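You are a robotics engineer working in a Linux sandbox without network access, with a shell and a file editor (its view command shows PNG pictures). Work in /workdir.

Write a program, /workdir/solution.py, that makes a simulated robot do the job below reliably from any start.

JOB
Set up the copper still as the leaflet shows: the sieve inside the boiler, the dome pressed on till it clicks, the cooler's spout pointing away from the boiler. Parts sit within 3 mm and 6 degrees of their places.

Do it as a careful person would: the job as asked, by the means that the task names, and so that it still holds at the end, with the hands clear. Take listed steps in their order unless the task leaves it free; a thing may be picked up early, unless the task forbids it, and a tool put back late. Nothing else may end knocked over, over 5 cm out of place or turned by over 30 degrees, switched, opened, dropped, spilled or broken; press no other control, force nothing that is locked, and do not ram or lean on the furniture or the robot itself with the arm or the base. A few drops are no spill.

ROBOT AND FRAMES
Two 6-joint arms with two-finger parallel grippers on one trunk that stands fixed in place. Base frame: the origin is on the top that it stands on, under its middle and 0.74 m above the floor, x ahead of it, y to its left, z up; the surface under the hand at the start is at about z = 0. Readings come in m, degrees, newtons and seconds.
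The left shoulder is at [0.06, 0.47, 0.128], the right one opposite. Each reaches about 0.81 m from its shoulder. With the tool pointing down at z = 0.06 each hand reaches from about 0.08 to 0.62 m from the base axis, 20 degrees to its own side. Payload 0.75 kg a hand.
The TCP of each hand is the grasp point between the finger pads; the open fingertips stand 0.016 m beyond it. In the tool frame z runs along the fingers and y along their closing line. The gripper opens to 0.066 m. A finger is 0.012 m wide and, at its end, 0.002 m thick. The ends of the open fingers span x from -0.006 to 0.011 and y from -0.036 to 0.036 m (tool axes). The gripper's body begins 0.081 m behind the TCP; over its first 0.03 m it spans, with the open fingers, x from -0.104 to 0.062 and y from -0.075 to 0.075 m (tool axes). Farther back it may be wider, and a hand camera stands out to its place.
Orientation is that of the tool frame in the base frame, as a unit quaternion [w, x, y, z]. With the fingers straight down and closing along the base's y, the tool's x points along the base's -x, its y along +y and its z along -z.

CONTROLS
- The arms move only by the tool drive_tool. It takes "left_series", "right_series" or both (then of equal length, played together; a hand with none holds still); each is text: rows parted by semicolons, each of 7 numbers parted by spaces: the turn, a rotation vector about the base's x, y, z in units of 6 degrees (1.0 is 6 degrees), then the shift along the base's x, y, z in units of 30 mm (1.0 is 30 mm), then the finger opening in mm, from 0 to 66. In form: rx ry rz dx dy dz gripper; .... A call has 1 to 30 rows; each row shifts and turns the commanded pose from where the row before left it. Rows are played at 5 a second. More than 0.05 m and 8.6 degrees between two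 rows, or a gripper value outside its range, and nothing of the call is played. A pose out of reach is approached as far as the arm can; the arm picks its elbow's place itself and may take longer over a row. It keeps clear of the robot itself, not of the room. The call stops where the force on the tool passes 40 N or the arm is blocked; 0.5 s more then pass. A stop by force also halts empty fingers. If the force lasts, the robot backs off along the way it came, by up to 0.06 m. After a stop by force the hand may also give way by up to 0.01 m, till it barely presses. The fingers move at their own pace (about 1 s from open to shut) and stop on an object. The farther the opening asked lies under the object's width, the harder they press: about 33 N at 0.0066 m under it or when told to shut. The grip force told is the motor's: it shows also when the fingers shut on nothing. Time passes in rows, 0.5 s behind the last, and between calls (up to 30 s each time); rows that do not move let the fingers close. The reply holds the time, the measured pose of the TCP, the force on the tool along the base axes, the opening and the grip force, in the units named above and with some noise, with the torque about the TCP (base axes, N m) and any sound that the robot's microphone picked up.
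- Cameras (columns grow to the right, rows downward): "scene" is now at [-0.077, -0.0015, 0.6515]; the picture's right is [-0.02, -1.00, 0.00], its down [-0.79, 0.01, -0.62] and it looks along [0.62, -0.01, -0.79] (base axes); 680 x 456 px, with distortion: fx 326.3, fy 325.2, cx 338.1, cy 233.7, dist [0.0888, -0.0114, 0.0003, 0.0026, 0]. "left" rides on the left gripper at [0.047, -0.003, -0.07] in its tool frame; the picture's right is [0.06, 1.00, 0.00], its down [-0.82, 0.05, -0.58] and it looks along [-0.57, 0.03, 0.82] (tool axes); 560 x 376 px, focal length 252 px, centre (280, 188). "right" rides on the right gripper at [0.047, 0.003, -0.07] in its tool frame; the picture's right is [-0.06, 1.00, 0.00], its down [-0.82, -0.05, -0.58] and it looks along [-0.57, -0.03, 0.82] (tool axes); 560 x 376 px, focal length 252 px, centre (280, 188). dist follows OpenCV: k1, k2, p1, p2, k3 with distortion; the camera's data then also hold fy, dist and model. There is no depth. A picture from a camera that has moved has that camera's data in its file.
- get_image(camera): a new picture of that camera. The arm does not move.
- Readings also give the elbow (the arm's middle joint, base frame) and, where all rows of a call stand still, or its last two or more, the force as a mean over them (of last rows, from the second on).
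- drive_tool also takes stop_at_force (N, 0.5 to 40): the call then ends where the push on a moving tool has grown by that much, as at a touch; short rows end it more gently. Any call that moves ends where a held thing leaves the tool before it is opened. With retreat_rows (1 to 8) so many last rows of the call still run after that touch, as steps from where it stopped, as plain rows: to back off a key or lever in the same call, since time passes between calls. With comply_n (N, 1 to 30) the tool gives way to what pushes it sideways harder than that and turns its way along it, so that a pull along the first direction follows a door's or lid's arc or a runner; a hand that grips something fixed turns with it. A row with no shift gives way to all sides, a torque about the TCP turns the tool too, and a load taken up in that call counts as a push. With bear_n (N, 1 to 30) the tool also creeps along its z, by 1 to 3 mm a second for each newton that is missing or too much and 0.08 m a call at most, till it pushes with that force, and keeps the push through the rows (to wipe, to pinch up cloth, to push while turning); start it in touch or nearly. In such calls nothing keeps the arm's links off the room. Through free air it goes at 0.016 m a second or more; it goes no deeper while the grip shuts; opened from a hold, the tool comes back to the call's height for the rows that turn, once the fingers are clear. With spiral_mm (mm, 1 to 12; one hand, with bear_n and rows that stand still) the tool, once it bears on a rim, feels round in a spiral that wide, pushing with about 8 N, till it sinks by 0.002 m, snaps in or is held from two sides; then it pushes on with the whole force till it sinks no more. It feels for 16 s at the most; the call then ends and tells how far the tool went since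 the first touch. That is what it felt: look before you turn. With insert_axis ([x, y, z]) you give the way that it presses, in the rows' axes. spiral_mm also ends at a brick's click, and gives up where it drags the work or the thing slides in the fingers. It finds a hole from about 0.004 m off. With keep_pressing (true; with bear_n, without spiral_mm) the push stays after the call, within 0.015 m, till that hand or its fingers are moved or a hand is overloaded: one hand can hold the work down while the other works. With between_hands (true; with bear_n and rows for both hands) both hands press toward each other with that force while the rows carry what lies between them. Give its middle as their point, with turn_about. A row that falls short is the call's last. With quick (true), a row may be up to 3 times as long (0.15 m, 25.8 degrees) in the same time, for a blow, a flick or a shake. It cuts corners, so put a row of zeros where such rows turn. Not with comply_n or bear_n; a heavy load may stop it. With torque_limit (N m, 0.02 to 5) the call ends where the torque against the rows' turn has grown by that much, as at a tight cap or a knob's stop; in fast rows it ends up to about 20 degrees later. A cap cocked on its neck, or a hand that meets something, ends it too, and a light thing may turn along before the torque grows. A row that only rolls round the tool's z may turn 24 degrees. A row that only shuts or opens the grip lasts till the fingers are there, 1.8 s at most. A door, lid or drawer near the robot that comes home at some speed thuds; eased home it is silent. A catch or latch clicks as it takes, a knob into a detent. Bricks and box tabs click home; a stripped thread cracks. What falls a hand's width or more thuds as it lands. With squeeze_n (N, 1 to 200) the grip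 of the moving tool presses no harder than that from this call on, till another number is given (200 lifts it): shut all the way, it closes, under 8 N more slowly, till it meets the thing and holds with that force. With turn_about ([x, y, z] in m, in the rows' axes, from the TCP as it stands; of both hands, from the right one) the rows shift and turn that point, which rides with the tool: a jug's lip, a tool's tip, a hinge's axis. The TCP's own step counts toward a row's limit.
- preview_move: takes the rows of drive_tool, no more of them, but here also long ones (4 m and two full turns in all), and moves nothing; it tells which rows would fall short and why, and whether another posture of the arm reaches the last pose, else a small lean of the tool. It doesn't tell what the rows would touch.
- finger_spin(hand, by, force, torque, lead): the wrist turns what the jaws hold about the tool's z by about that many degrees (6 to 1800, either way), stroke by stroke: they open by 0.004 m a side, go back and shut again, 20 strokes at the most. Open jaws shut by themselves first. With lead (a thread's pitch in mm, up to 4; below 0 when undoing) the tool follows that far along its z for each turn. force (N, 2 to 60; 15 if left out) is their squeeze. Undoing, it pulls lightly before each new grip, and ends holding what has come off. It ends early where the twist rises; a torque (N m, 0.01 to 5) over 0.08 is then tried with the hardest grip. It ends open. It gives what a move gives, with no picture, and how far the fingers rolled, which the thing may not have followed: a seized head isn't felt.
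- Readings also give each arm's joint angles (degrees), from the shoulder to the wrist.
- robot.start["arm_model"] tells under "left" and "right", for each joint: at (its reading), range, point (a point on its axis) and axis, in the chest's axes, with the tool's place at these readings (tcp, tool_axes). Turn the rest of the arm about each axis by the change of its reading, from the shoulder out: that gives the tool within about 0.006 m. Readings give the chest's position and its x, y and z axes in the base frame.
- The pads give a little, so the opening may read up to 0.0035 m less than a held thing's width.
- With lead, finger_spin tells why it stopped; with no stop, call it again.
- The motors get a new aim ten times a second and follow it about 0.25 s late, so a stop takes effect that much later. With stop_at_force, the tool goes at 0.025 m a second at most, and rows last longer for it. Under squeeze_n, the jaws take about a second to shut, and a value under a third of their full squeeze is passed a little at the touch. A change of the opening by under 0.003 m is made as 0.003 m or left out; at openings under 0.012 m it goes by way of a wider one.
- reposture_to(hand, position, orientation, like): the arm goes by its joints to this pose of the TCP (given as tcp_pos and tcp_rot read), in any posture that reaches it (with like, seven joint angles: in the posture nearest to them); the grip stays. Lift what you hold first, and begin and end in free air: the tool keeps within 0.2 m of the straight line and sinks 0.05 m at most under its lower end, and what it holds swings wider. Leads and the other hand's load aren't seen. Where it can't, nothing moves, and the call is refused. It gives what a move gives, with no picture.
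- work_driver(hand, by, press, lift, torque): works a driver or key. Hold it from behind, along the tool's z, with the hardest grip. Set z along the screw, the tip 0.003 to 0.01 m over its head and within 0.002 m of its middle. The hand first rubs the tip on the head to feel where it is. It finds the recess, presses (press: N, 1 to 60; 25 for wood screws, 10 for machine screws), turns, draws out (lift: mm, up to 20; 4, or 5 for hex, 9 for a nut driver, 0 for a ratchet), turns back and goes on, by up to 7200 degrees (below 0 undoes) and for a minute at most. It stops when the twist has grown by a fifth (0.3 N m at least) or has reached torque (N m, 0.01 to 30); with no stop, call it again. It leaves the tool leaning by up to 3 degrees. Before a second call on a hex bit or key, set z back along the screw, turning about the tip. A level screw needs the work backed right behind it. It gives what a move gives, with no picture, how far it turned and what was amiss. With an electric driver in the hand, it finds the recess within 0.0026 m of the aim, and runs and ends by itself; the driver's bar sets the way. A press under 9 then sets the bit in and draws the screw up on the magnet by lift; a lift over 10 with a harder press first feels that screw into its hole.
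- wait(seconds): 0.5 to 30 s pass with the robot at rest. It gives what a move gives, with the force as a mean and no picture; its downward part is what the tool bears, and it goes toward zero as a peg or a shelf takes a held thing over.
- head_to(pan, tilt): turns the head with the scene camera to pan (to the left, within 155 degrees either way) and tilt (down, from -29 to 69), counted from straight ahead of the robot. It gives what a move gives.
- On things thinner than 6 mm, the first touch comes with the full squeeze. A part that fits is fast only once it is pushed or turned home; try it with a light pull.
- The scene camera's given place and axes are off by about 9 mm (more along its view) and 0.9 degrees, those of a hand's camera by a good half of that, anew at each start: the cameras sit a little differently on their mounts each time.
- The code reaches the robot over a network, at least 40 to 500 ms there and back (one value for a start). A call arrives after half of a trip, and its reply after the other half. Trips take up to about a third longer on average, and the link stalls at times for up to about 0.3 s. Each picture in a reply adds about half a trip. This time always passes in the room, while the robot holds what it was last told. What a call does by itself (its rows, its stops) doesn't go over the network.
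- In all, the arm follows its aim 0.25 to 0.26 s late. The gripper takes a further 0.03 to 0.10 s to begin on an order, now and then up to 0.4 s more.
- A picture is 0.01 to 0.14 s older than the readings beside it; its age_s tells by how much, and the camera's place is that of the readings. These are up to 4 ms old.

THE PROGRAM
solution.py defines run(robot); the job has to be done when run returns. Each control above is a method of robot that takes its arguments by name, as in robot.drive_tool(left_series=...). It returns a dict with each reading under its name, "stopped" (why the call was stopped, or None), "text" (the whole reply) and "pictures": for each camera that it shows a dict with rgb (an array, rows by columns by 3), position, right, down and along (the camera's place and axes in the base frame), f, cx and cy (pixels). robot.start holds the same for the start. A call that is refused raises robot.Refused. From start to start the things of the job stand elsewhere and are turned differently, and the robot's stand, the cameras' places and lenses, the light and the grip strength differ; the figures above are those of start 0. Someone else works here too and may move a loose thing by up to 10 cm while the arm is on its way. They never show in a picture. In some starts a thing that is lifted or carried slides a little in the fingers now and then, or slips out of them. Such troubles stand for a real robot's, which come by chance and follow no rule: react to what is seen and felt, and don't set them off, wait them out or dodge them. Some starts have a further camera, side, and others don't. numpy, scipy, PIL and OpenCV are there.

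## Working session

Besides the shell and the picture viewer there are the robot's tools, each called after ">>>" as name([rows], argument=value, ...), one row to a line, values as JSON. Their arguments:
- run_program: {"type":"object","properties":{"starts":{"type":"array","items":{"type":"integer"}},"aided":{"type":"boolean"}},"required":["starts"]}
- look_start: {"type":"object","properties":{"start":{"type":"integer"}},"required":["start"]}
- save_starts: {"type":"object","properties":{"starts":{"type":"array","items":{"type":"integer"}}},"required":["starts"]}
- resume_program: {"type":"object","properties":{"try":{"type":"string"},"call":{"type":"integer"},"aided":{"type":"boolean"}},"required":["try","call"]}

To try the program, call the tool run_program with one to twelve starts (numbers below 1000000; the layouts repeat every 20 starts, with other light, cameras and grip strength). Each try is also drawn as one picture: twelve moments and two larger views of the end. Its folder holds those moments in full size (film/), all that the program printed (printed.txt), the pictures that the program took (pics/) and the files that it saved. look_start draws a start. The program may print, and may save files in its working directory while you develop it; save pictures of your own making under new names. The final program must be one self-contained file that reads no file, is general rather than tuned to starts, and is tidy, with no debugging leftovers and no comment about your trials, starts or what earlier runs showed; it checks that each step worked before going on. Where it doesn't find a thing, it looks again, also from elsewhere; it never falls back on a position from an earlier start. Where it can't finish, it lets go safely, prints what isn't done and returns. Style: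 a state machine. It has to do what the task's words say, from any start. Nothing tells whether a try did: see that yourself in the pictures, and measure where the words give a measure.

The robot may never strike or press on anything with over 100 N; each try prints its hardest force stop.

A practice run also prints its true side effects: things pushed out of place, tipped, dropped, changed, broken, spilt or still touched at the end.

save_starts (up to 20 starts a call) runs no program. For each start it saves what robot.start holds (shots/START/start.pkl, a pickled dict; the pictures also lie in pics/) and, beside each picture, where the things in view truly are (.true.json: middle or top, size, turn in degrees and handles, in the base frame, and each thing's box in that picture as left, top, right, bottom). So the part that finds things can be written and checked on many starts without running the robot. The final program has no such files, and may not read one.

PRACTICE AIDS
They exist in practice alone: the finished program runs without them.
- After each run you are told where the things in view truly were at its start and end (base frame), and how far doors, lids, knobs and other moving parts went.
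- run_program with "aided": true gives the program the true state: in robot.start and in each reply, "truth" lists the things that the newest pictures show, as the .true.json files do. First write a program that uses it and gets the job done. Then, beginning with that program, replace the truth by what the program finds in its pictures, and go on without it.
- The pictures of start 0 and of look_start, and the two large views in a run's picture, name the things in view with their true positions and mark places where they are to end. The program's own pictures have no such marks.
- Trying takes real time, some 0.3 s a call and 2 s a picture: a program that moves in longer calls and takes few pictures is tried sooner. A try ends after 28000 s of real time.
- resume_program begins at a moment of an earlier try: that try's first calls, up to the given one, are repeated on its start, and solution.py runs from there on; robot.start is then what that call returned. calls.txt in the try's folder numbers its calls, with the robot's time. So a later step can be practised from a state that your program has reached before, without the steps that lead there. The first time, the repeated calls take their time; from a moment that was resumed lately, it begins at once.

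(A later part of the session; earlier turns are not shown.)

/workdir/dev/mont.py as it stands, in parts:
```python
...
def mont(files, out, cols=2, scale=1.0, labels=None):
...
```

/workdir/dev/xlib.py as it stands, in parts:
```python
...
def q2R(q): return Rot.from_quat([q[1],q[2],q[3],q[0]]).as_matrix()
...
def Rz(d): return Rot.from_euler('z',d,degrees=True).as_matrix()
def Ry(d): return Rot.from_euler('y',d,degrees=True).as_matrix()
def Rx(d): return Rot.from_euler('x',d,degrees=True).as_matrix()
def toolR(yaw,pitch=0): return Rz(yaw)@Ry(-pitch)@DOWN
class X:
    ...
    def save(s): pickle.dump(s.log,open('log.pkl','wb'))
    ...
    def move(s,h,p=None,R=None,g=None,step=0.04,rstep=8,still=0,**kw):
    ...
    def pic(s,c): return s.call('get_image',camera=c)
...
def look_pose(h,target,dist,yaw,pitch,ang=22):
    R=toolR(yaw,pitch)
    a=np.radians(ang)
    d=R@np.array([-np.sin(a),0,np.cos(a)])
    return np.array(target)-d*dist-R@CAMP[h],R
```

```bash
cd /workdir; cat >> dev/xlib.py <<'E'
SH={'left':np.array([.06,.47,.128]),'right':np.array([.06,-.47,.128])}
SG={'left':-1,'right':1}
def fk(h,q):
    q=[q[0],q[1],q[3],q[4],q[5],q[6]] if len(q)==7 else q
    s=SG[h]
    R=Rz(s*q[0])@Ry(q[1]); e=SH[h]+R@[.05955,0,.3]
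    R=R@Ry(q[2]-90); w=e+R@[.3,0,0]
    R=R@Rx(s*q[3])@Ry(q[4])@Rx(s*q[5]); t=w+R@[.19974,0,0]
    return t,R@np.array([[0,0,1],[0,1,0],[-1,0,0.]]),e,w
def az(h,p): return np.degrees(np.arctan2(p[1]-SH[h][1],p[0]-SH[h][0]))
E
python3 - <<'E'
import sys; sys.path.insert(0,'/workdir/dev')
from xlib import *
L=pickle.load(open('/workdir/runs/003_start1/log.pkl','rb'))
for n,a,d,c in L[::4]:
    for h in('left','right'):
        if h+'_tcp_pos' not in d: continue
        t,R,e,w=fk(h,d[h+'_joint angles']); print(h,((t-d[h+'_tcp_pos'])*1000).round(1),Rot.from_matrix(R@q2R(d[h+'_tcp_rot']).T).as_rotvec(degrees=True).round(2))
print(L[-1][2].keys())
s=pickle.load(open('/workdir/shots/0/start.pkl','rb'))
for h in('left','right'):
    m=s['arm_model'][h]; t,R,e,w=fk(h,m['at']); print(t-s[h+'_tcp_pos'],R.T-m['tool_axes'])
E
cat dev/xlib.py > solution.py; cat >> solution.py <<'E'
def run(robot):
    x=X(robot)
    try:
        T=x.truth
        def views(h,name,specs,off=(0,0,0)):
            c=np.array(T[name]['centre'])+off
            a=az(h,c)
            for k,(da,el,dist) in enumerate(specs):
                ang=30 if el<60 else 14
                p,R=look_pose(h,c,dist,a+da,90-el-ang,ang=ang)
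                if k==0:
                    x.move(h,[*x.cmd[h][0][:2],0.2]); x.move(h,[p[0],p[1],0.2],R)
                x.move(h,p,R,step=0.025,still=1)
                x.pic(h); x.log[-1][1]['tag']=name
        S=[(0,80,0.15),(0,50,0.14),(0,25,0.14),(20,35,0.13)]
        views('left','iron trivet',[(0,80,0.16),(-30,80,0.15),(-40,55,0.16),(-60,45,0.16)])
        views('left','herb sieve',[(0,80,0.14),(0,70,0.13),(-10,50,0.13),(-20,35,0.125)])
        views('left','spirit burner',[(0,80,0.14),(0,50,0.13),(-25,35,0.13),(-30,22,0.13)])
        views('left','copper boiler',[(0,80,0.16),(0,50,0.17),(0,25,0.17),(0,10,0.17)])
        views('left','still base',[(0,80,0.2),(0,70,0.14),(0,45,0.15),(-30,25,0.17)],off=(0,0.065,-0.02))
        views('left','still base',[(0,80,0.16),(0,50,0.15),(-20,30,0.15),(-30,18,0.15)],off=(0,-0.075,0.02))
        views('left','still base',[(0,80,0.3),(30,60,0.3)])
        x.move('left',[*x.cmd['left'][0][:2],0.25]); x.move('left',[.35,.47,.25],toolR(0))
        views('right','copper dome',[(0,80,0.15),(0,50,0.14),(0,25,0.14),(0,12,0.14)])
        views('right','copper cooler',[(0,80,0.16),(0,88,0.16),(-20,65,0.16),(-20,45,0.17),(40,40,0.17),(50,15,0.17)])
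        views('right','still thermometer',[(0,80,0.13),(0,50,0.12),(0,25,0.12),(0,15,0.13)])
        views('right','small wooden stand',[(0,80,0.13),(-10,50,0.13)])
        views('right','swan neck pipe',[(-45,80,0.22),(-45,50,0.2),(-45,25,0.2),(-45,12,0.2)])
        views('right','swan neck pipe',[(-25,80,0.14),(-25,50,0.13),(-25,20,0.13),(-25,5,0.12)],off=(0,0.078,0.025))
        views('right','swan neck pipe',[(-25,70,0.17),(-25,45,0.14),(-25,18,0.13)],off=(0,-0.078,-0.02))
        x.move('right',[*x.cmd['right'][0][:2],0.25])
    finally: x.save()
E
```

```text
left [ 0.1 -0.  -0.1] [-0.02  0.05 -0.09]
right [-0.1  0.3  0. ] [0.11 0.17 0.03]
left [ 0.1  0.4 -0. ] [-0.01  0.05  0.  ]
right [ 0.2 -0.   0.1] [ 0.01 -0.01  0.04]
dict_keys(['stopped', 'text', 'taken', 'truth', 'pictures'])
[-5.12754385e-05 -1.08761273e-04  9.10452193e-06] [[ 1.63067015e-05  8.50138528e-04  7.84592824e-04]
 [ 8.74894405e-04 -4.59517717e-05 -1.31972586e-04]
 [-6.89121980e-04 -1.48267360e-04  2.67025243e-05]]
[-1.37474683e-04 -7.82990374e-05  4.40839644e-06] [[-4.50226966e-06 -8.44027208e-04  8.07075981e-04]
 [-8.39993051e-04 -4.62310261e-05 -3.97422166e-05]
 [-7.84253525e-04 -2.76192736e-05  2.82612900e-07]]
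```

>>> run_program(starts=[1,21], aided=true)

```text
start 1: the program ran to its end; ended at 152 s after 137 calls; force stops 0; side effects: none; picture: runs/004_start1/film.png
truly, at the start (base frame, m): still base middle [0.388, 0.158, 0.035], turned -91.0 degrees; spirit burner middle [0.229, 0.137, 0.018], turned 104.0 degrees; iron trivet middle [0.228, 0.547, 0.025], turned -133.0 degrees; copper boiler middle [0.575, 0.326, 0.038], turned -67.0 degrees; herb sieve middle [0.15, 0.269, 0.024], turned 46.0 degrees; copper cooler middle [0.138, 0.016, 0.042], turned -150.0 degrees; swan neck pipe middle [0.401, -0.129, 0.065], turned -90.0 degrees; still thermometer middle [0.322, -0.246, 0.014], turned 52.0 degrees; copper dome middle [0.19, -0.161, 0.03], turned 99.0 degrees; small wooden stand middle [0.319, -0.161, 0.014], turned -90.0 degrees; leaflet middle [0.596, -0.173, 0.133], turned -84.0 degrees; pipe rest middle [0.401, -0.129, 0.037], turned -90.0 degrees
truly, at the end (base frame, m): still base middle [0.388, 0.158, 0.035], turned -91.0 degrees; spirit burner middle [0.229, 0.137, 0.018], turned 104.0 degrees; iron trivet middle [0.229, 0.607, 0.025], turned -133.0 degrees; copper boiler middle [0.575, 0.326, 0.038], turned -67.0 degrees; herb sieve middle [0.15, 0.269, 0.024], turned 46.0 degrees; copper cooler middle [0.138, 0.016, 0.042], turned -150.0 degrees; swan neck pipe middle [0.401, -0.129, 0.065], turned -90.0 degrees; still thermometer middle [0.322, -0.246, 0.014], turned 52.0 degrees; copper dome middle [0.19, -0.161, 0.03], turned 99.0 degrees; small wooden stand middle [0.319, -0.161, 0.014], turned -90.0 degrees; pipe rest middle [0.401, -0.129, 0.037], turned -90.0 degrees; leaflet middle [0.596, -0.173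, 0.133], turned -84.0 degrees
[-6.7, -5.3, -3.0] gap 0.0659 q [41.4, 36.6, 0.0, 38.6, 7.0, 114.5, 43.3]
t127.5 right cmd [ 0.3309 -0.132   0.1574] err [ 5.6 -3.7  0.7] [-1.94  8.17 -0.17] F [2.7, 3.9, 0.4] gap 0.0659 q [51.6, 15.7, 0.0, 82.6, -2.6, 82.1, 51.9]
t129.4 right cmd [ 0.2984 -0.132   0.1191] err [ 5.7 -5.   3.3] [-1.76  7.82 -0.91] F [1.6, 3.6, -0.3] gap 0.0659 q [65.8, 7.3, 0.0, 105.9, -29.7, 60.5, 79.5]
t131.0 right cmd [ 0.2888 -0.132   0.0947] err [ 5.4 -5.3 11.3] [-0.91  7.4  -0.78] F [0.3, -0.4, 2.2] gap 0.0659 q [72.8, 7.6, 0.0, 114.6, -48.7, 56.5, 100.7]
t132.5 right cmd [ 0.2888 -0.132   0.2   ] err [ 4.5 -4.9 -1.7] [-2.29  7.76 -0.77] F [-0.3, 0.0, -1.1] gap 0.0659 q [73.0, 1.2, 0.0, 103.4, -41.9, 70.1, 85.6]
t134.8 right cmd [ 0.4182 -0.046   0.2   ] err [-20.8 -17.7  -2.5] [-2.39 -2.7  -4.52] F [0.2, 0.5, -1.3] gap 0.0659 q [50.9, 48.7, 0.0, 18.7, -1.8, 116.5, 29.0]
t136.1 right cmd [ 0.4182 -0.046   0.1548] err [-23.7 -22.  -11.3] [-3.67 -1.7  -4.25] F [-1.1, 0.2, -1.0] gap 0.0659 q [50.9, 41.5, 0.0, 43.0, -1.7, 101.0, 29.2]
t137.8 right cmd [ 0.3797 -0.0647  0.1288] err [-20.3 -21.   -3. ] [-1.57 -1.69 -5.21] F [4.1, 5.0, -0.3] gap 0.0659 q [55.3, 21.7, 0.0, 80.4, -8.4, 70.3, 36.7]
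t139.8 right cmd [ 0.3653 -0.0717  0.1111] err [-19.3 -22.4  -0.8] [ 0.97 -0.86 -5.35] F [3.3, 3.7, -0.8] gap 0.0659 q [63.5, 9.6, 0.0, 111.1, -47.9, 36.6, 76.8]
t141.3 right cmd [ 0.3706 -0.0691  0.0988] err [-18.4 -21.8   9.7] [ 3.32 -0.88 -4.76] F [0.5, 0.4, 2.5] gap 0.0659 q [66.4, 10.8, 0.0, 119.7, -88.3, 35.4, 118.4]
t142.9 right cmd [ 0.3706 -0.0691  0.2   ] err [-19.6 -22.1  -6.4] [ 1.59 -0.43 -4.71] F [-0.1, -0.4, -1.7] gap 0.0659 q [66.5, 2.1, 0.0, 111.6, -64.7, 40.0, 88.6]
t144.9 right cmd [ 0.3977 -0.2108  0.2   ] err [-23.  -20.4   6.1] [-1.65 -2.35 -4.93] F [-3.2, -2.6, -2.8] gap 0.0659 q [40.2, 3.1, 0.0, 90.9, -6.1, 80.4, 33.1]
t146.4 right cmd [ 0.3977 -0.2108  0.14  ] err [-22.1 -19.6   9.9] [-1.41 -2.44 -4.8 ] F [-0.4, -0.2, 2.1] gap 0.0659 q [40.1, 4.8, 0.0, 99.6, -6.2, 69.7, 33.9]
t148.2 right cmd [ 0.367  -0.2177  0.0885] err [-20.5 -21.5   4.2] [-1.23 -1.61 -5.54] F [2.6, 1.7, -0.9] gap 0.0659 q [44.8, 0.3, 0.0, 118.2, -14.5, 50.2, 45.7]
t150.1 right cmd [ 0.3608 -0.2191  0.0646] err [-19.3 -22.1  11.1] [ 1.97 -1.93 -5.34] F [0.5, -0.2, 1.8] gap 0.0659 q [55.2, -3.7, 0.0, 138.7, -71.7, 32.0, 107.8]
t152.0 right cmd [ 0.3608 -0.2191  0.25  ] err [-21.4 -21.   -2.5] [ 0.76 -1.08 -5.03] F [-0.5, -0.1, -2.3] gap 0.0659 q [55.6, -19.3, 0.0, 116.5, -37.1, 56.5, 61.8]

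start 21: the program ran to its end; ended at 145 s after 137 calls; force stops 1, the hardest at 53 N; side effects: none; picture: runs/004_start21/film.png
truly, at the start (base frame, m): still base middle [0.388, 0.158, 0.035], turned -91.0 degrees; spirit burner middle [0.229, 0.137, 0.018], turned 104.0 degrees; iron trivet middle [0.229, 0.547, 0.025], turned -133.0 degrees; copper boiler middle [0.575, 0.326, 0.038], turned -67.0 degrees; herb sieve middle [0.15, 0.269, 0.024], turned 46.0 degrees; copper cooler middle [0.138, 0.016, 0.042], turned -150.0 degrees; swan neck pipe middle [0.401, -0.129, 0.065], turned -91.0 degrees; still thermometer middle [0.322, -0.246, 0.014], turned 51.0 degrees; copper dome middle [0.19, -0.161, 0.03], turned 99.0 degrees; pipe rest middle [0.401, -0.129, 0.037], turned -91.0 degrees; small wooden stand middle [0.319, -0.161, 0.014], turned -90.0 degrees; leaflet middle [0.596, -0.173, 0.133], turned -84.0 degrees
truly, at the end (base frame, m): still base middle [0.388, 0.158, 0.035], turned -91.0 degrees; spirit burner middle [0.229, 0.137, 0.018], turned 104.0 degrees; iron trivet middle [0.229, 0.547, 0.025], turned -133.0 degrees; copper boiler middle [0.575, 0.326, 0.038], turned -67.0 degrees; herb sieve middle [0.149, 0.274, 0.024], turned 45.0 degrees; copper cooler middle [0.138, 0.016, 0.042], turned -150.0 degrees; swan neck pipe middle [0.401, -0.129, 0.065], turned -91.0 degrees; still thermometer middle [0.322, -0.246, 0.014], turned 51.0 degrees; copper dome middle [0.19, -0.161, 0.03], turned 99.0 degrees; small wooden stand middle [0.319, -0.161, 0.014], turned -90.0 degrees; pipe rest middle [0.401, -0.129, 0.037], turned -91.0 degrees; leaflet middle [0.596, -0.173, 0.133], turned -84.0 degrees
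[-0.12  7.25 -0.23] F [-6.5, -4.3, -2.6] gap 0.066 q [40.8, 34.4, 0.0, 41.6, 7.9, 112.5, 43.4]
t121.9 right cmd [ 0.3309 -0.132   0.1574] err [ 5.9 -7.7  6. ] [-0.08  7.82 -0.35] F [4.2, 4.7, 0.9] gap 0.066 q [50.9, 13.8, 0.0, 84.2, -1.8, 80.7, 51.4]
t123.7 right cmd [ 0.2984 -0.132   0.1191] err [ 4.  -7.7  7.2] [-0.04  7.46 -0.25] F [1.8, 4.0, -0.3] gap 0.066 q [65.6, 5.4, 0.0, 107.7, -29.5, 58.6, 79.6]
t125.1 right cmd [ 0.2888 -0.132   0.0947] err [ 5.  -7.2 14.9] [0.67 7.04 0.18] F [0.2, 0.3, 0.8] gap 0.066 q [72.7, 6.0, 0.0, 116.2, -49.7, 54.8, 101.6]
t126.6 right cmd [ 0.2888 -0.132   0.2   ] err [ 3.8 -8.6  2.7] [-0.92  7.14  0.09] F [-0.5, 0.2, -2.2] gap 0.066 q [72.9, -0.6, 0.0, 105.0, -42.3, 68.7, 86.0]
t128.6 right cmd [ 0.4182 -0.046   0.2   ] err [-19.4 -21.2   3.7] [-1.36 -1.64 -5.15] F [-1.4, -2.1, -0.8] gap 0.066 q [50.0, 48.8, 0.0, 17.2, -0.1, 117.6, 29.2]
t129.8 right cmd [ 0.4182 -0.046   0.1548] err [-19.6 -22.   -3.6] [-1.95 -1.07 -4.92] F [-0.8, -1.1, -1.9] gap 0.066 q [49.9, 41.5, 0.0, 41.4, -0.1, 101.5, 29.0]
t131.5 right cmd [ 0.3797 -0.0647  0.1288] err [-17.3 -22.    2.6] [-0.26 -0.8  -4.96] F [3.6, 4.7, -0.3] gap 0.066 q [54.3, 21.2, 0.0, 80.0, -6.7, 70.4, 35.2]
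t133.3 right cmd [ 0.3653 -0.0717  0.1111] err [-16.8 -23.8   5.1] [ 2.11 -0.11 -4.52] F [2.1, 4.1, -0.7] gap 0.066 q [62.4, 8.5, 0.0, 111.2, -45.6, 35.2, 74.1]
t134.8 right cmd [ 0.3706 -0.0691  0.0988] err [-16.1 -23.3  15. ] [ 4.41 -0.21 -3.35] F [1.0, 0.6, 2.0] gap 0.066 q [65.0, 9.4, 0.0, 120.4, -89.3, 32.5, 118.3]
t136.2 right cmd [ 0.3706 -0.0691  0.2   ] err [-17.6 -24.2  -1.5] [ 2.56  0.31 -3.58] F [0.3, 0.0, -3.0] gap 0.066 q [65.4, 0.8, 0.0, 112.0, -63.0, 37.8, 86.5]
t138.2 right cmd [ 0.3977 -0.2108  0.2   ] err [-20.5 -21.9  11.4] [-0.19 -1.96 -4.85] F [-2.8, -2.4, -2.6] gap 0.066 q [39.1, 2.7, 0.0, 90.2, -4.6, 80.6, 31.8]
t139.7 right cmd [ 0.3977 -0.2108  0.14  ] err [-19.4 -19.7  16.1] [ 0.39 -2.13 -4.59] F [0.9, 0.6, 2.1] gap 0.066 q [39.0, 4.3, 0.0, 99.0, -4.4, 69.7, 32.2]
t141.3 right cmd [ 0.367  -0.2177  0.0885] err [-17.1 -21.7   9.2] [ 0.53 -1.08 -5.19] F [3.7, 1.9, -0.9] gap 0.066 q [43.4, -0.3, 0.0, 117.9, -11.9, 49.8, 42.6]
t143.4 right cmd [ 0.3608 -0.2191  0.0646] err [-18.  -22.1  14.2] [ 3.27 -1.57 -4.33] F [0.5, 0.7, 1.2] gap 0.066 q [54.1, -4.7, 0.0, 139.1, -72.0, 29.9, 107.1]
t145.3 right cmd [ 0.3608 -0.2191  0.25  ] err [-19.4 -19.8   3.9] [ 2.27 -1.06 -3.83] F [-0.7, 0.4, -1.8] gap 0.066 q [54.5, -19.9, 0.0, 115.9, -35.3, 55.2, 59.5]
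```

```bash
ls /workdir/runs
```

```text
002_start1
003_start1
004_start1
004_start21
```

```bash
cd /workdir; cat > dev/logs.py <<'E'
import pickle,cv2,numpy as np
def load(run):
    L=pickle.load(open(f'/workdir/runs/{run}/log.pkl','rb'))
    return L
def pics(run):
    out=[];last={}
    for k,(n,a,d,c) in enumerate(load(run)):
        last=dict(last,**{x:y for x,y in d.items() if x!='pictures'})
        for cam,p in d['pictures'].items():
            p=dict(p); p['bgr']=cv2.imdecode(p['rgb'],1); p['rgb']=p['bgr'][:,:,::-1].copy(); p['cam']=cam; p['tag']=a.get('tag'); p['k']=k; p['rd']=last
            out.append(p)
    return out
E
grep -n -B1 -A1 STOP runs/004_start21/printed.txt; python3 - <<'E'
import sys; sys.path.insert(0,'/workdir/dev')
from logs import *; from mont import mont
P=[p for p in pics('004_start21') if p['tag']]
print(len(P),P[0]['f'],P[-1]['f'],P[0].keys(),P[0]['rd']['taken'])
for j in range(0,len(P),14):
    mont([p['bgr'][::-1,::-1].copy() for p in P[j:j+14]],f'/workdir/tmp/m{j//14}.png',4,0.9,[f"{j+i} {p['tag']}" for i,p in enumerate(P[j:j+14])])
L=load('004_start21')
seen=set()
for n,a,d,c in L:
    for l in d['text'].split('\n'):
        k=l.split(':')[0]
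        if k not in seen: seen.add(k); print(l[:400])
E
```

```text
13-t21.5 left cmd [0.1508 0.2994 0.2   ] err [-5.1  4.4 -5.2] [ 0.21  1.23 -0.49] F [-0.3, 0.6, -1.6] gap 0.066 q [44.6, -47.7, 0.0, 137.2, 17.7, 73.1, -44.1]
14:STOP stopped in row 5 (left hand): the force on the tool passed its limit at 53 N (the readings are from after the stop) (hand on the other arm); the commanded pose is now the measured one
15-t23.2 left cmd [0.2397 0.1226 0.2   ] err [-23.1  54.6  -3.6] [-7.32 -1.28 -4.88] F [0.7, -2.6, 1.2] gap 0.066 q [60.5, -6.7, 0.0, 103.8, 2.3, 80.1, -7.9]
53 252.1 252.1 dict_keys(['position', 'right', 'down', 'along', 'f', 'cx', 'cy', 'age_s', 'rgb', 'bgr', 'cam', 'tag', 'k', 'rd']) 
time: 0.0
left_tcp_pos: [0.2734, 0.3179, 0.3287]
left_tcp_rot: [-0.006, 0.001, 1.0, 0.005]
left_wrist_force: [-0.2, -0.3, 0.0]
left_torque: [0.01, 0.01, 0.0]
left_finger_gap: 0.066
left_finger_force: 0.0
left_joint angles: [35.5, -14.9, 0.0, 86.4, -0.1, 109.4, 35.4]
left_elbow: [0.0439, 0.4811, 0.4331]
right_tcp_pos: [0.2868, 0.0024, 0.2128]
right_tcp_rot: [-0.005, -0.004, 1.0, -0.011]
right_wrist_force: [-0.4, -1.7, -0.5]
right_torque: [0.01, -0.01, -0.03]
right_finger_gap: 0.066
right_finger_force: 0.0
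right_joint angles: [64.3, 43.0, 0.0, 26.4, 0.1, 112.0, 63.8]
right_elbow: [0.1672, -0.2459, 0.307]
chest position: [0.0, -0.0, 0.128]
chest axes: [[1.0, -0.0002, 0.0], [0.0002, 1.0, 0.0], [0.0, 0.0, 1.0]]
head pan, tilt: [27.9, 54.6]
left joints allow a turn about the tool's z of: [210.0, -140.0]
taken
stops so far: 1, the hardest at 53 N
stopped in row 5 (left hand): the force on the tool passed its limit at 53 N (the readings are from after the stop) (hand on the other arm); the commanded pose is now the measured one
left hand out of reach, approached as far as the arm can: row 1 (row 1: the arm can't take that pose from this posture; short by 0.01 m and 6.0 degrees)
right joints allow a turn about the tool's z of: [110.0, -230.0]
right hand out of reach, approached as far as the arm can: row 2 (row 2: the arm can't take that pose from this posture; short by 0.006 m and 6.0 degrees)
```

View /workdir/tmp/m0.png

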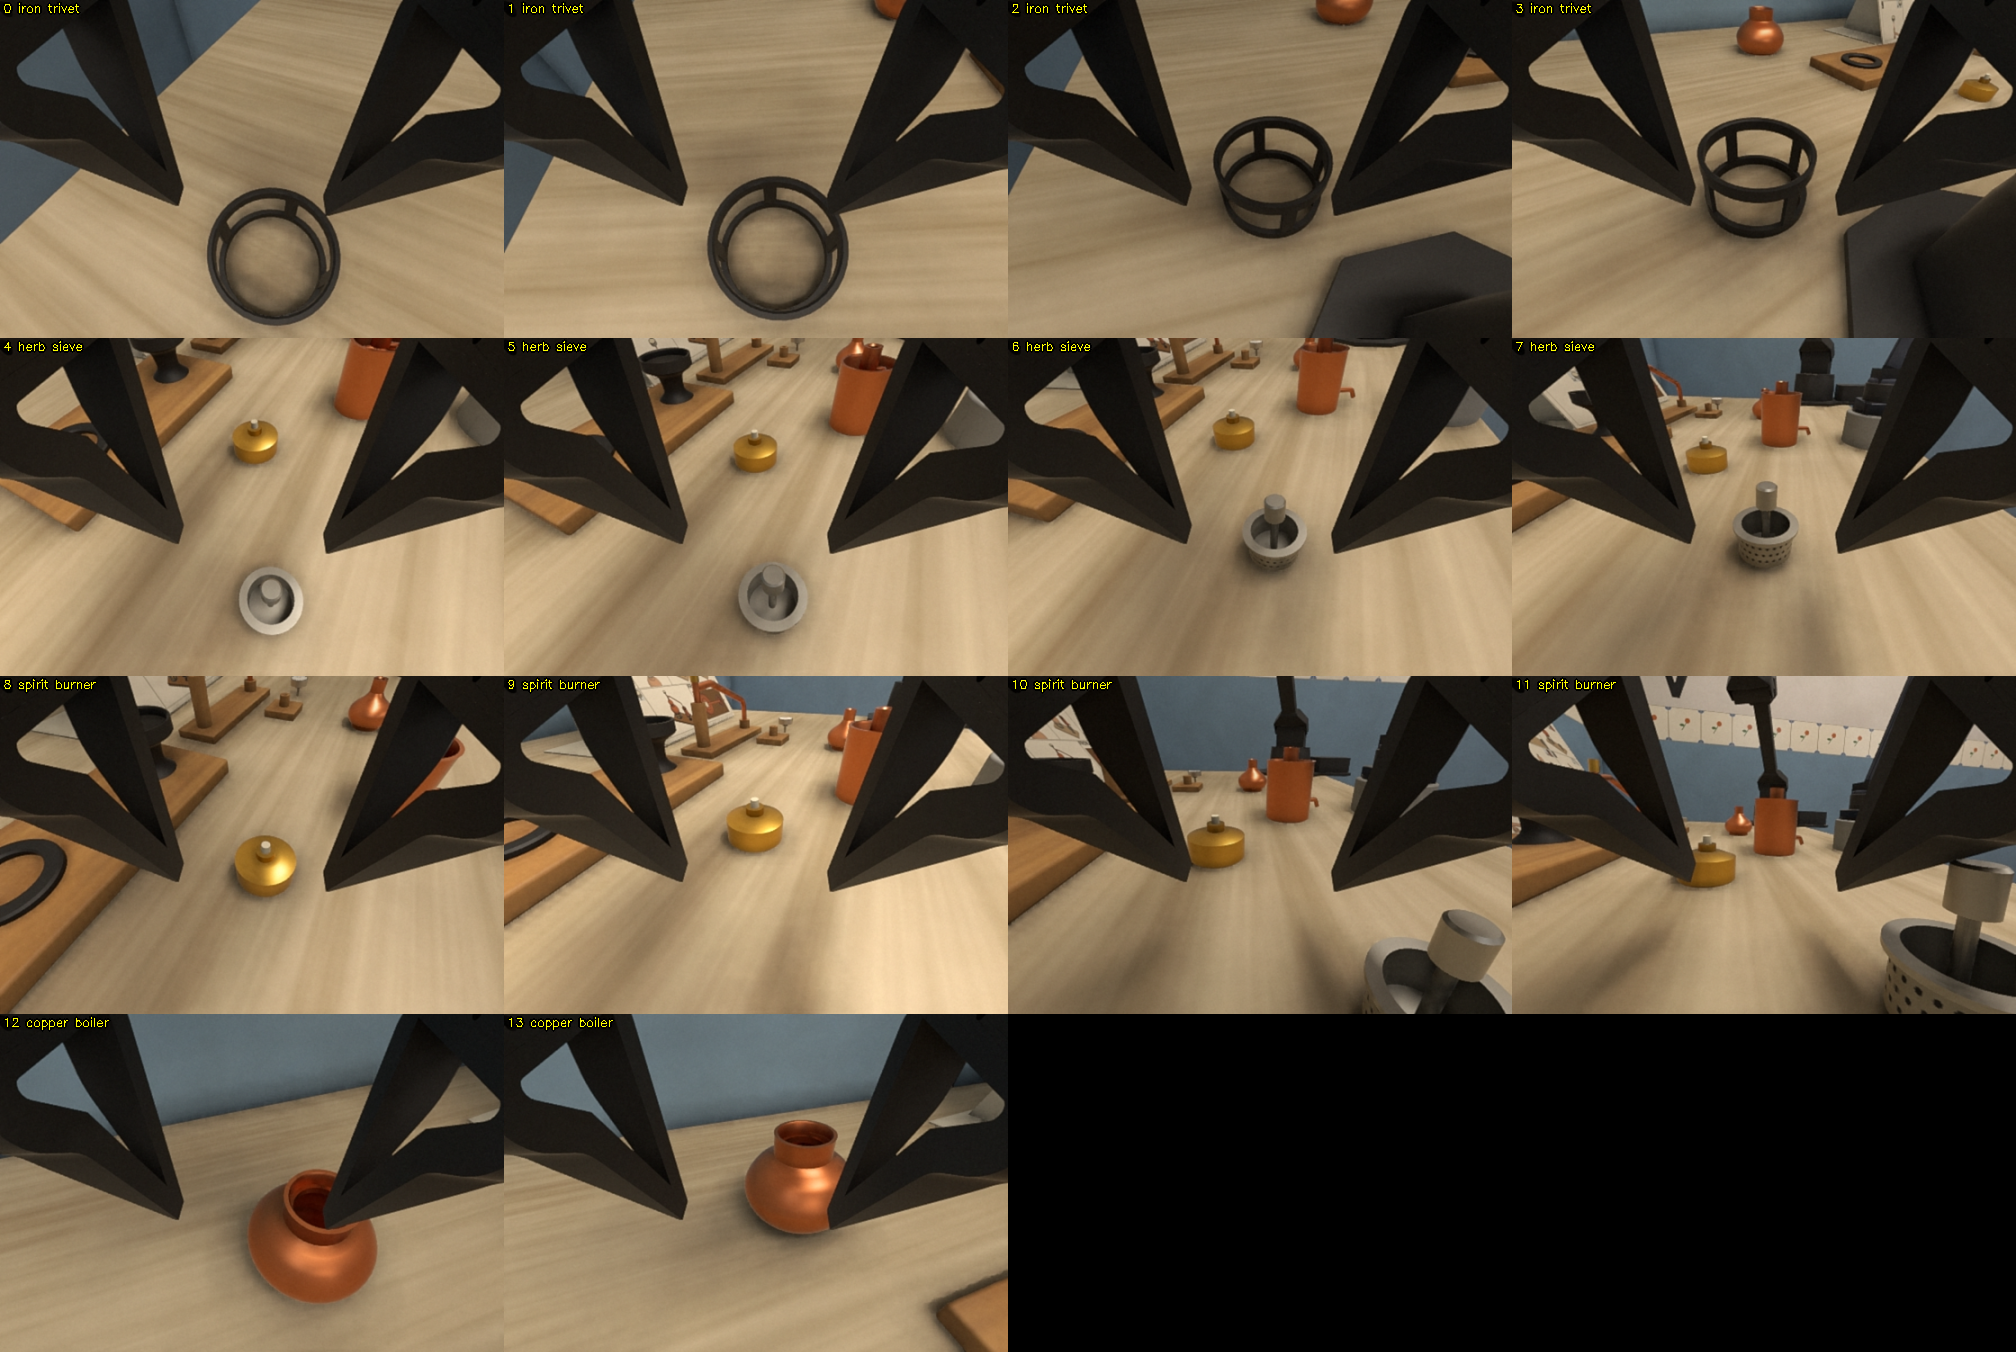

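View /workdir/tmp/m1.png

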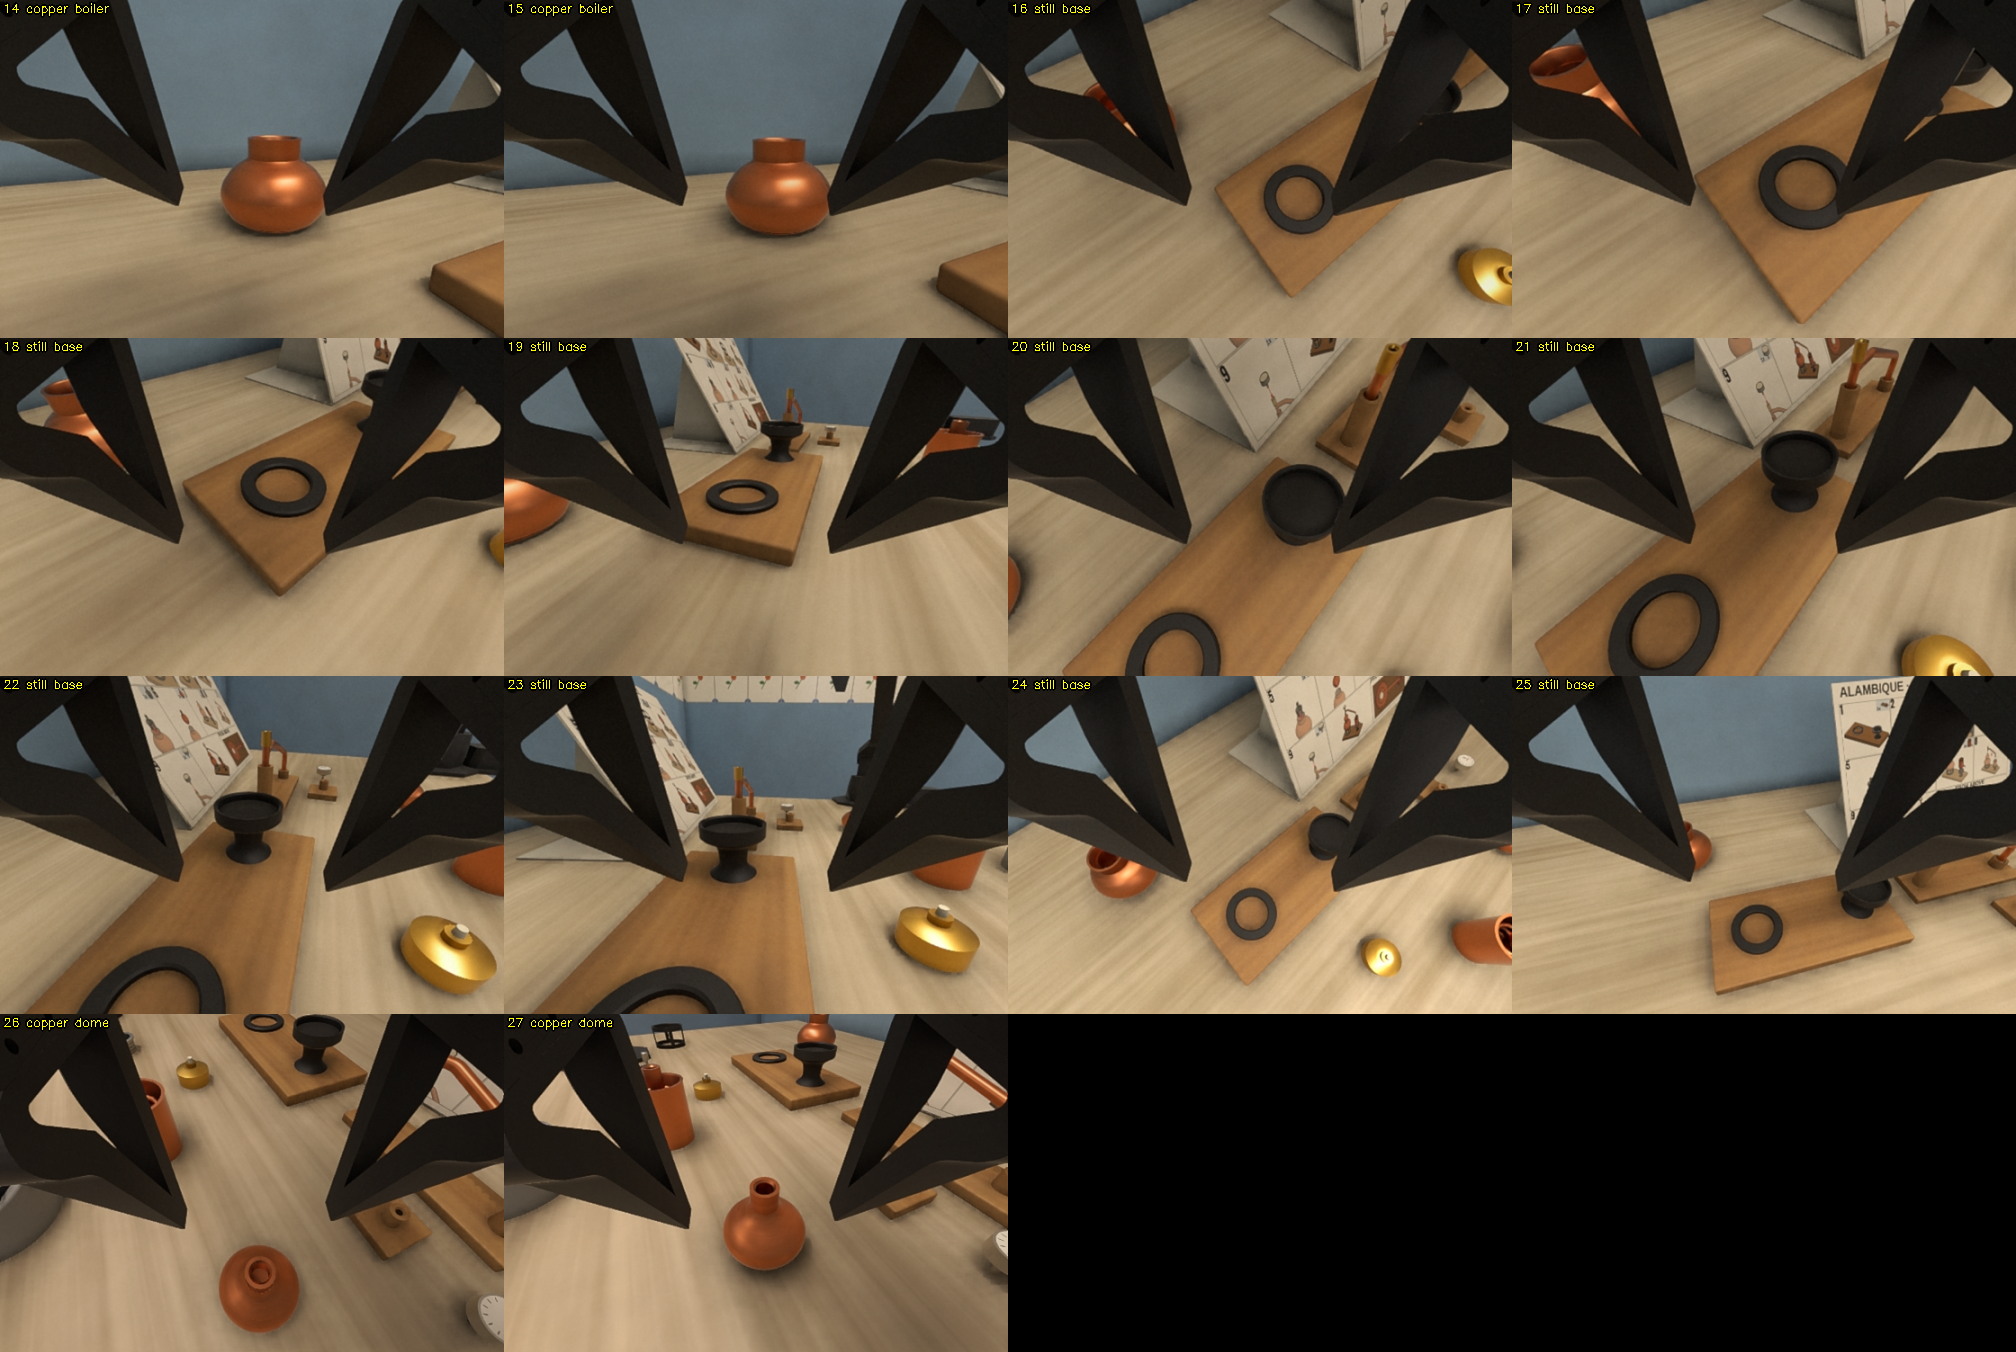

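View /workdir/tmp/m2.png

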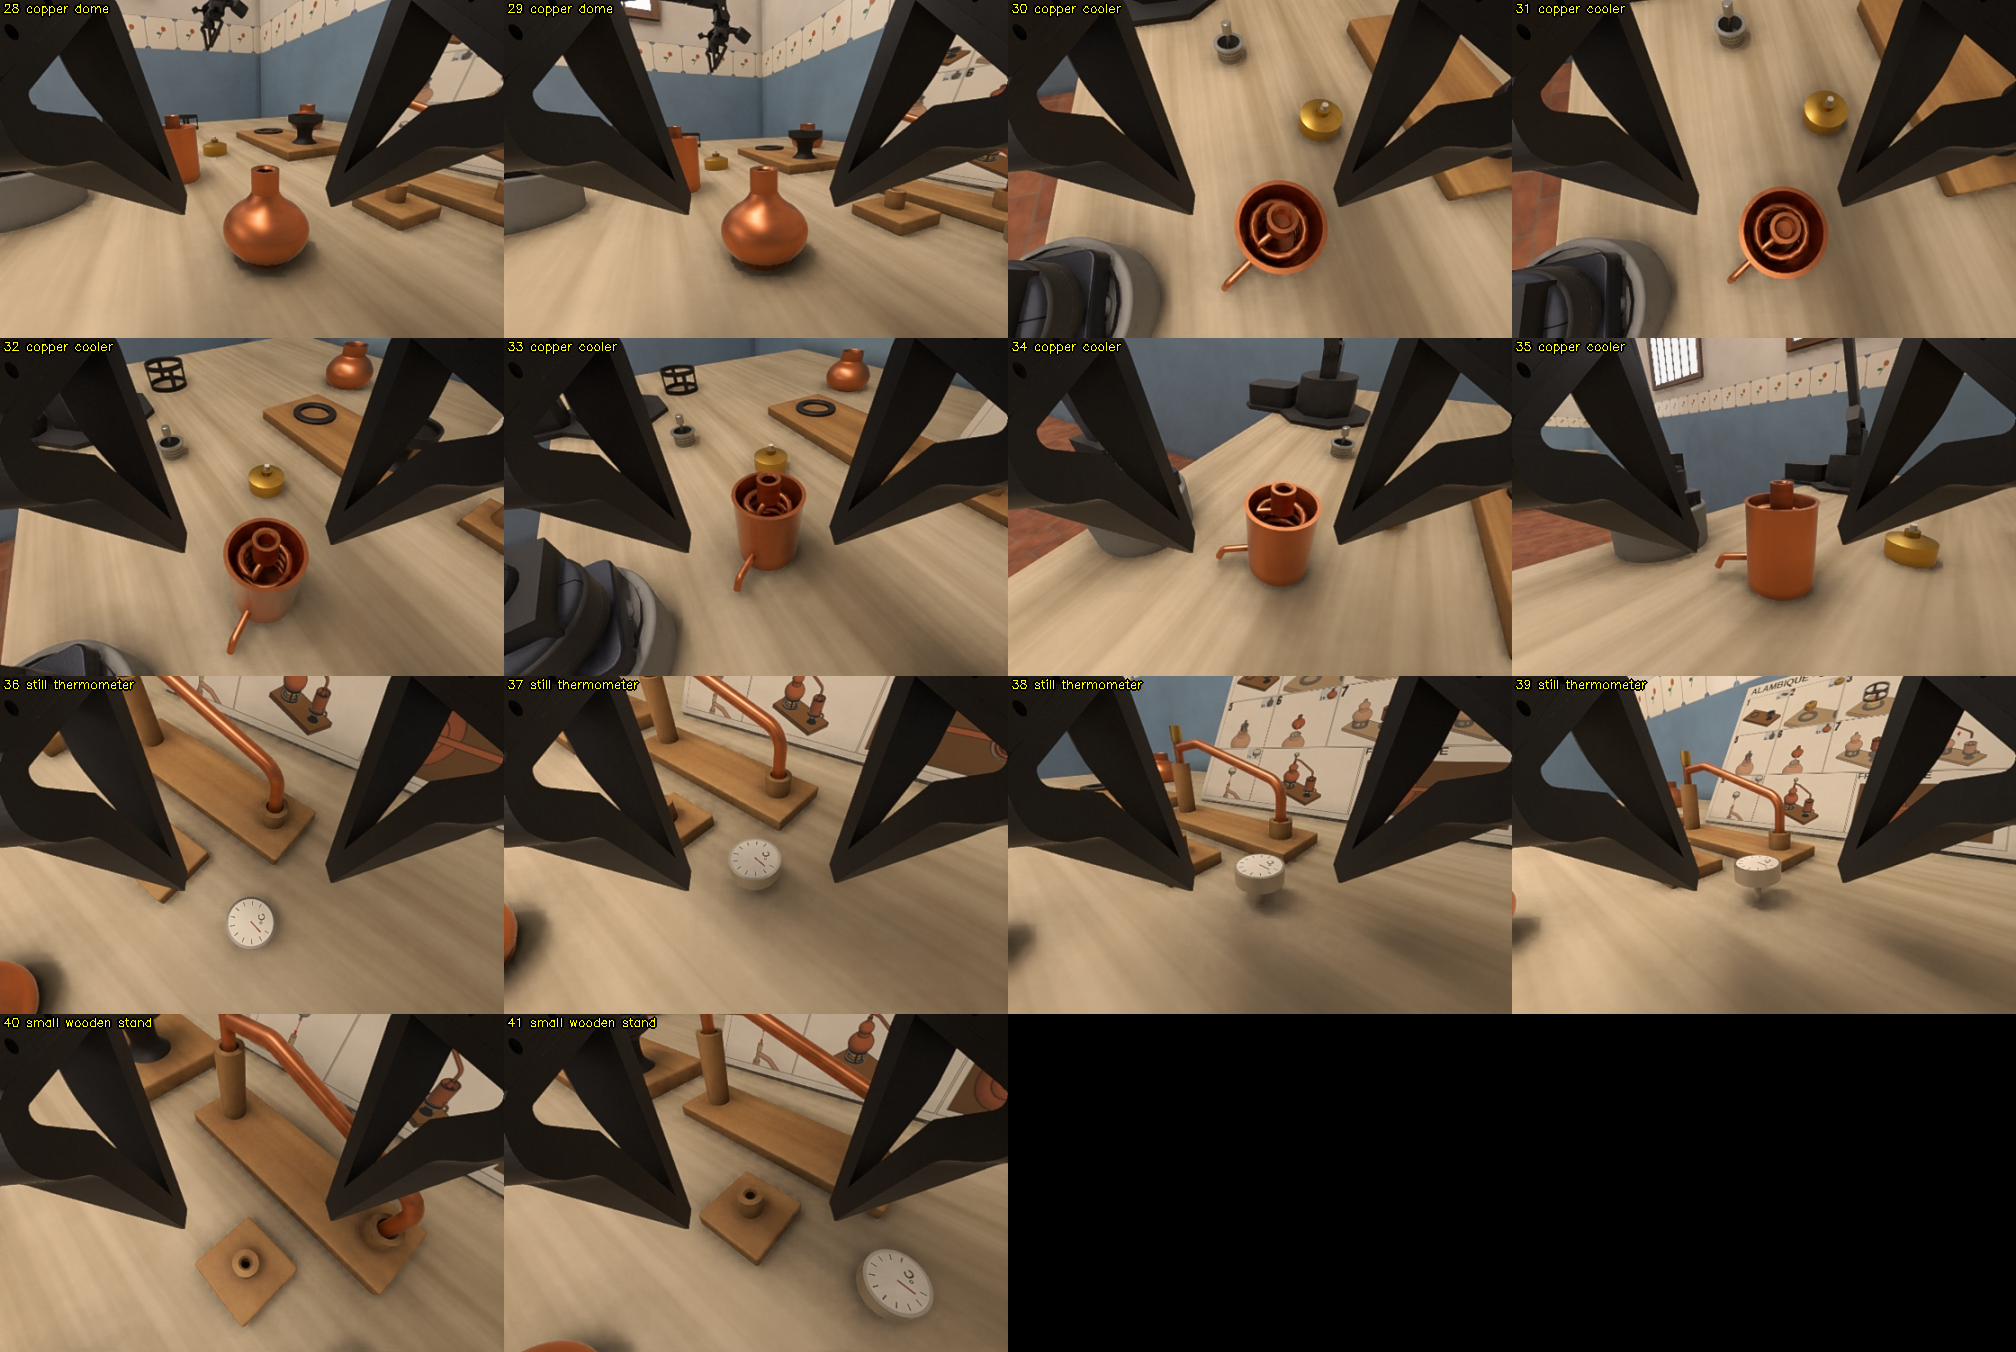

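View /workdir/tmp/m3.png

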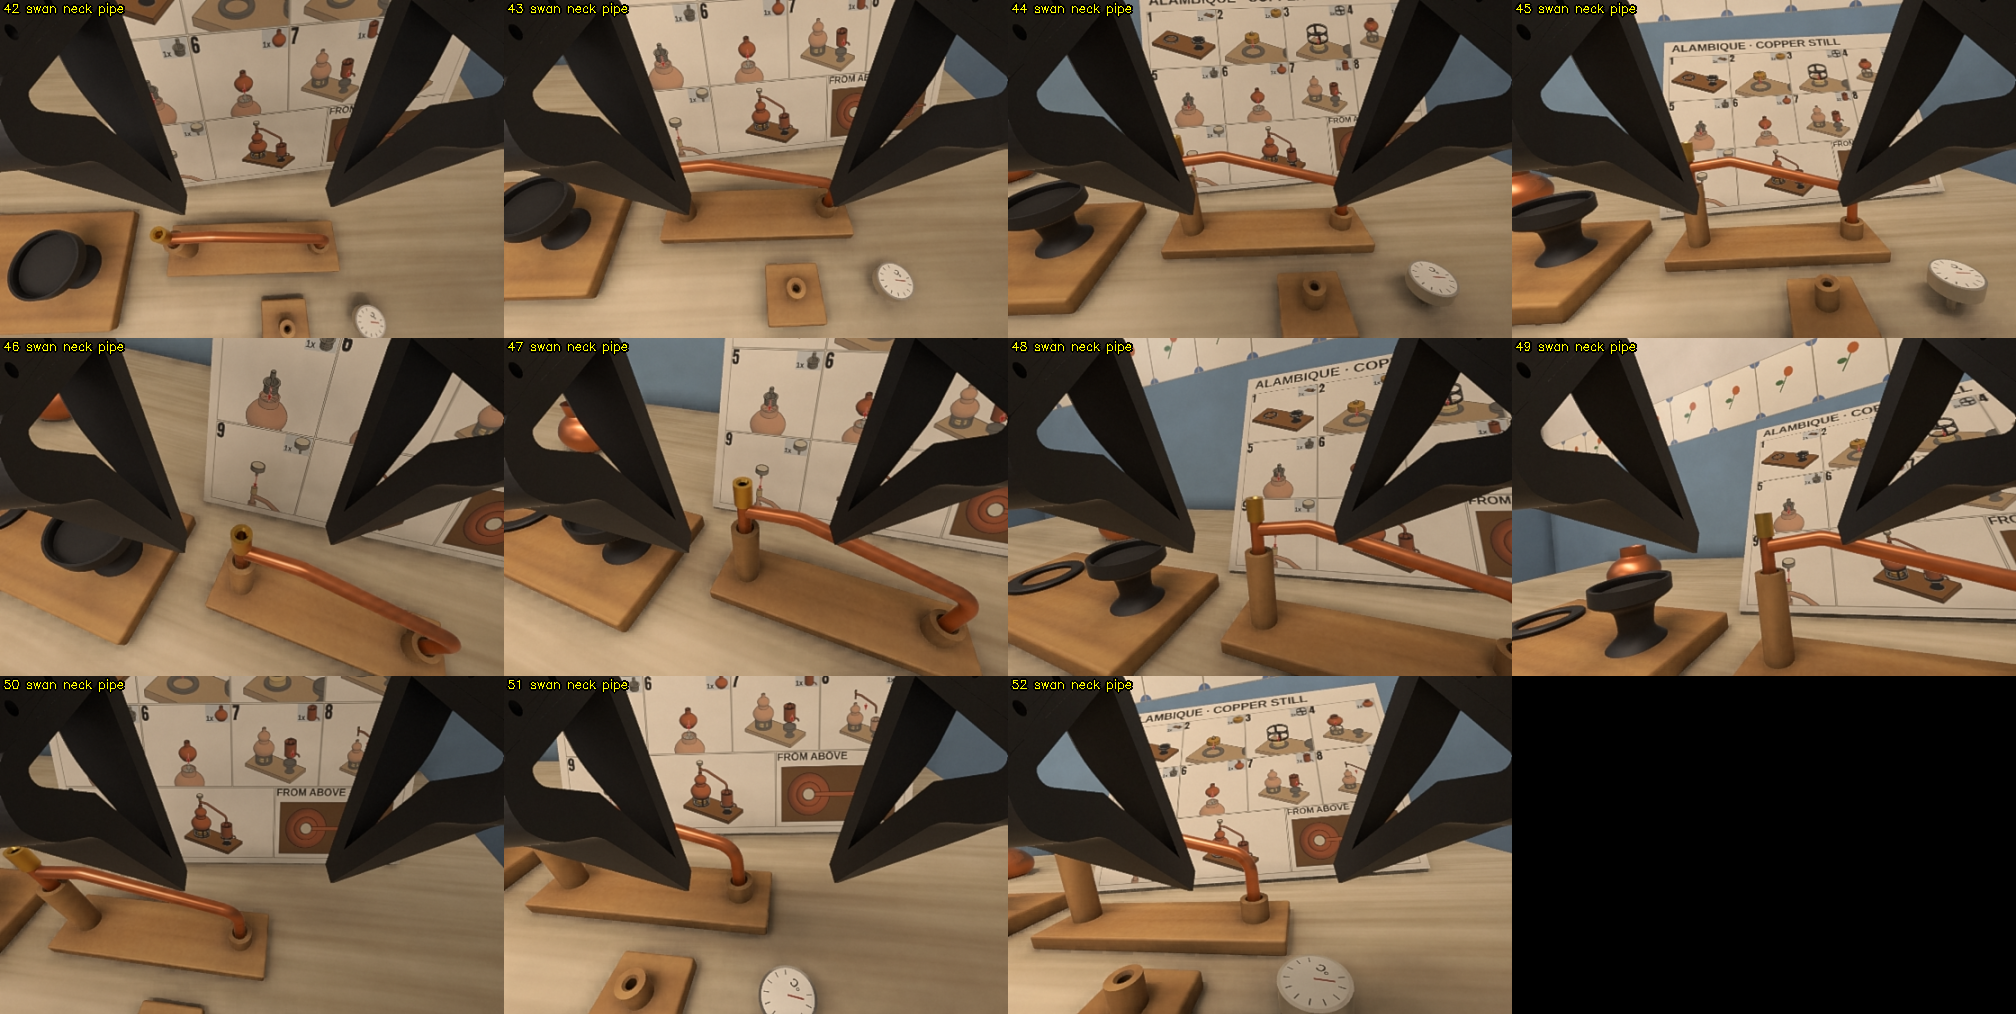

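```bash
cd /workdir
python3 - <<'E'
import sys; sys.path.insert(0,'/workdir/dev')
from logs import *; from mont import mont
P=[p for p in pics('004_start21') if p['tag']]
def crop(i,x,y,w=80):
    im=P[i]['bgr'][::-1,::-1]; x=int(x/0.9); y=int(y/0.9)
    im=cv2.copyMakeBorder(im,100,100,100,100,0)
    c=im[y+100-w:y+100+w,x+100-w:x+100+w]
    c=(255*(c/255.)**0.7).astype(np.uint8)
    return cv2.resize(c,(480,480),interpolation=cv2.INTER_CUBIC)
L=[(1,274,248,90),(3,245,178),(7,254,187,55),(10,207,165,45),(12,312,222),(14,273,186),(18,283,150,60),(22,248,150,55),(29,260,220,65),(26,259,274,55),(31,265,235,65),(46,241,215,45)]
mont([crop(*l) for l in L],'/workdir/tmp/m.png',4,1,[str(l[0]) for l in L])
E
```

```text
(no output)
```

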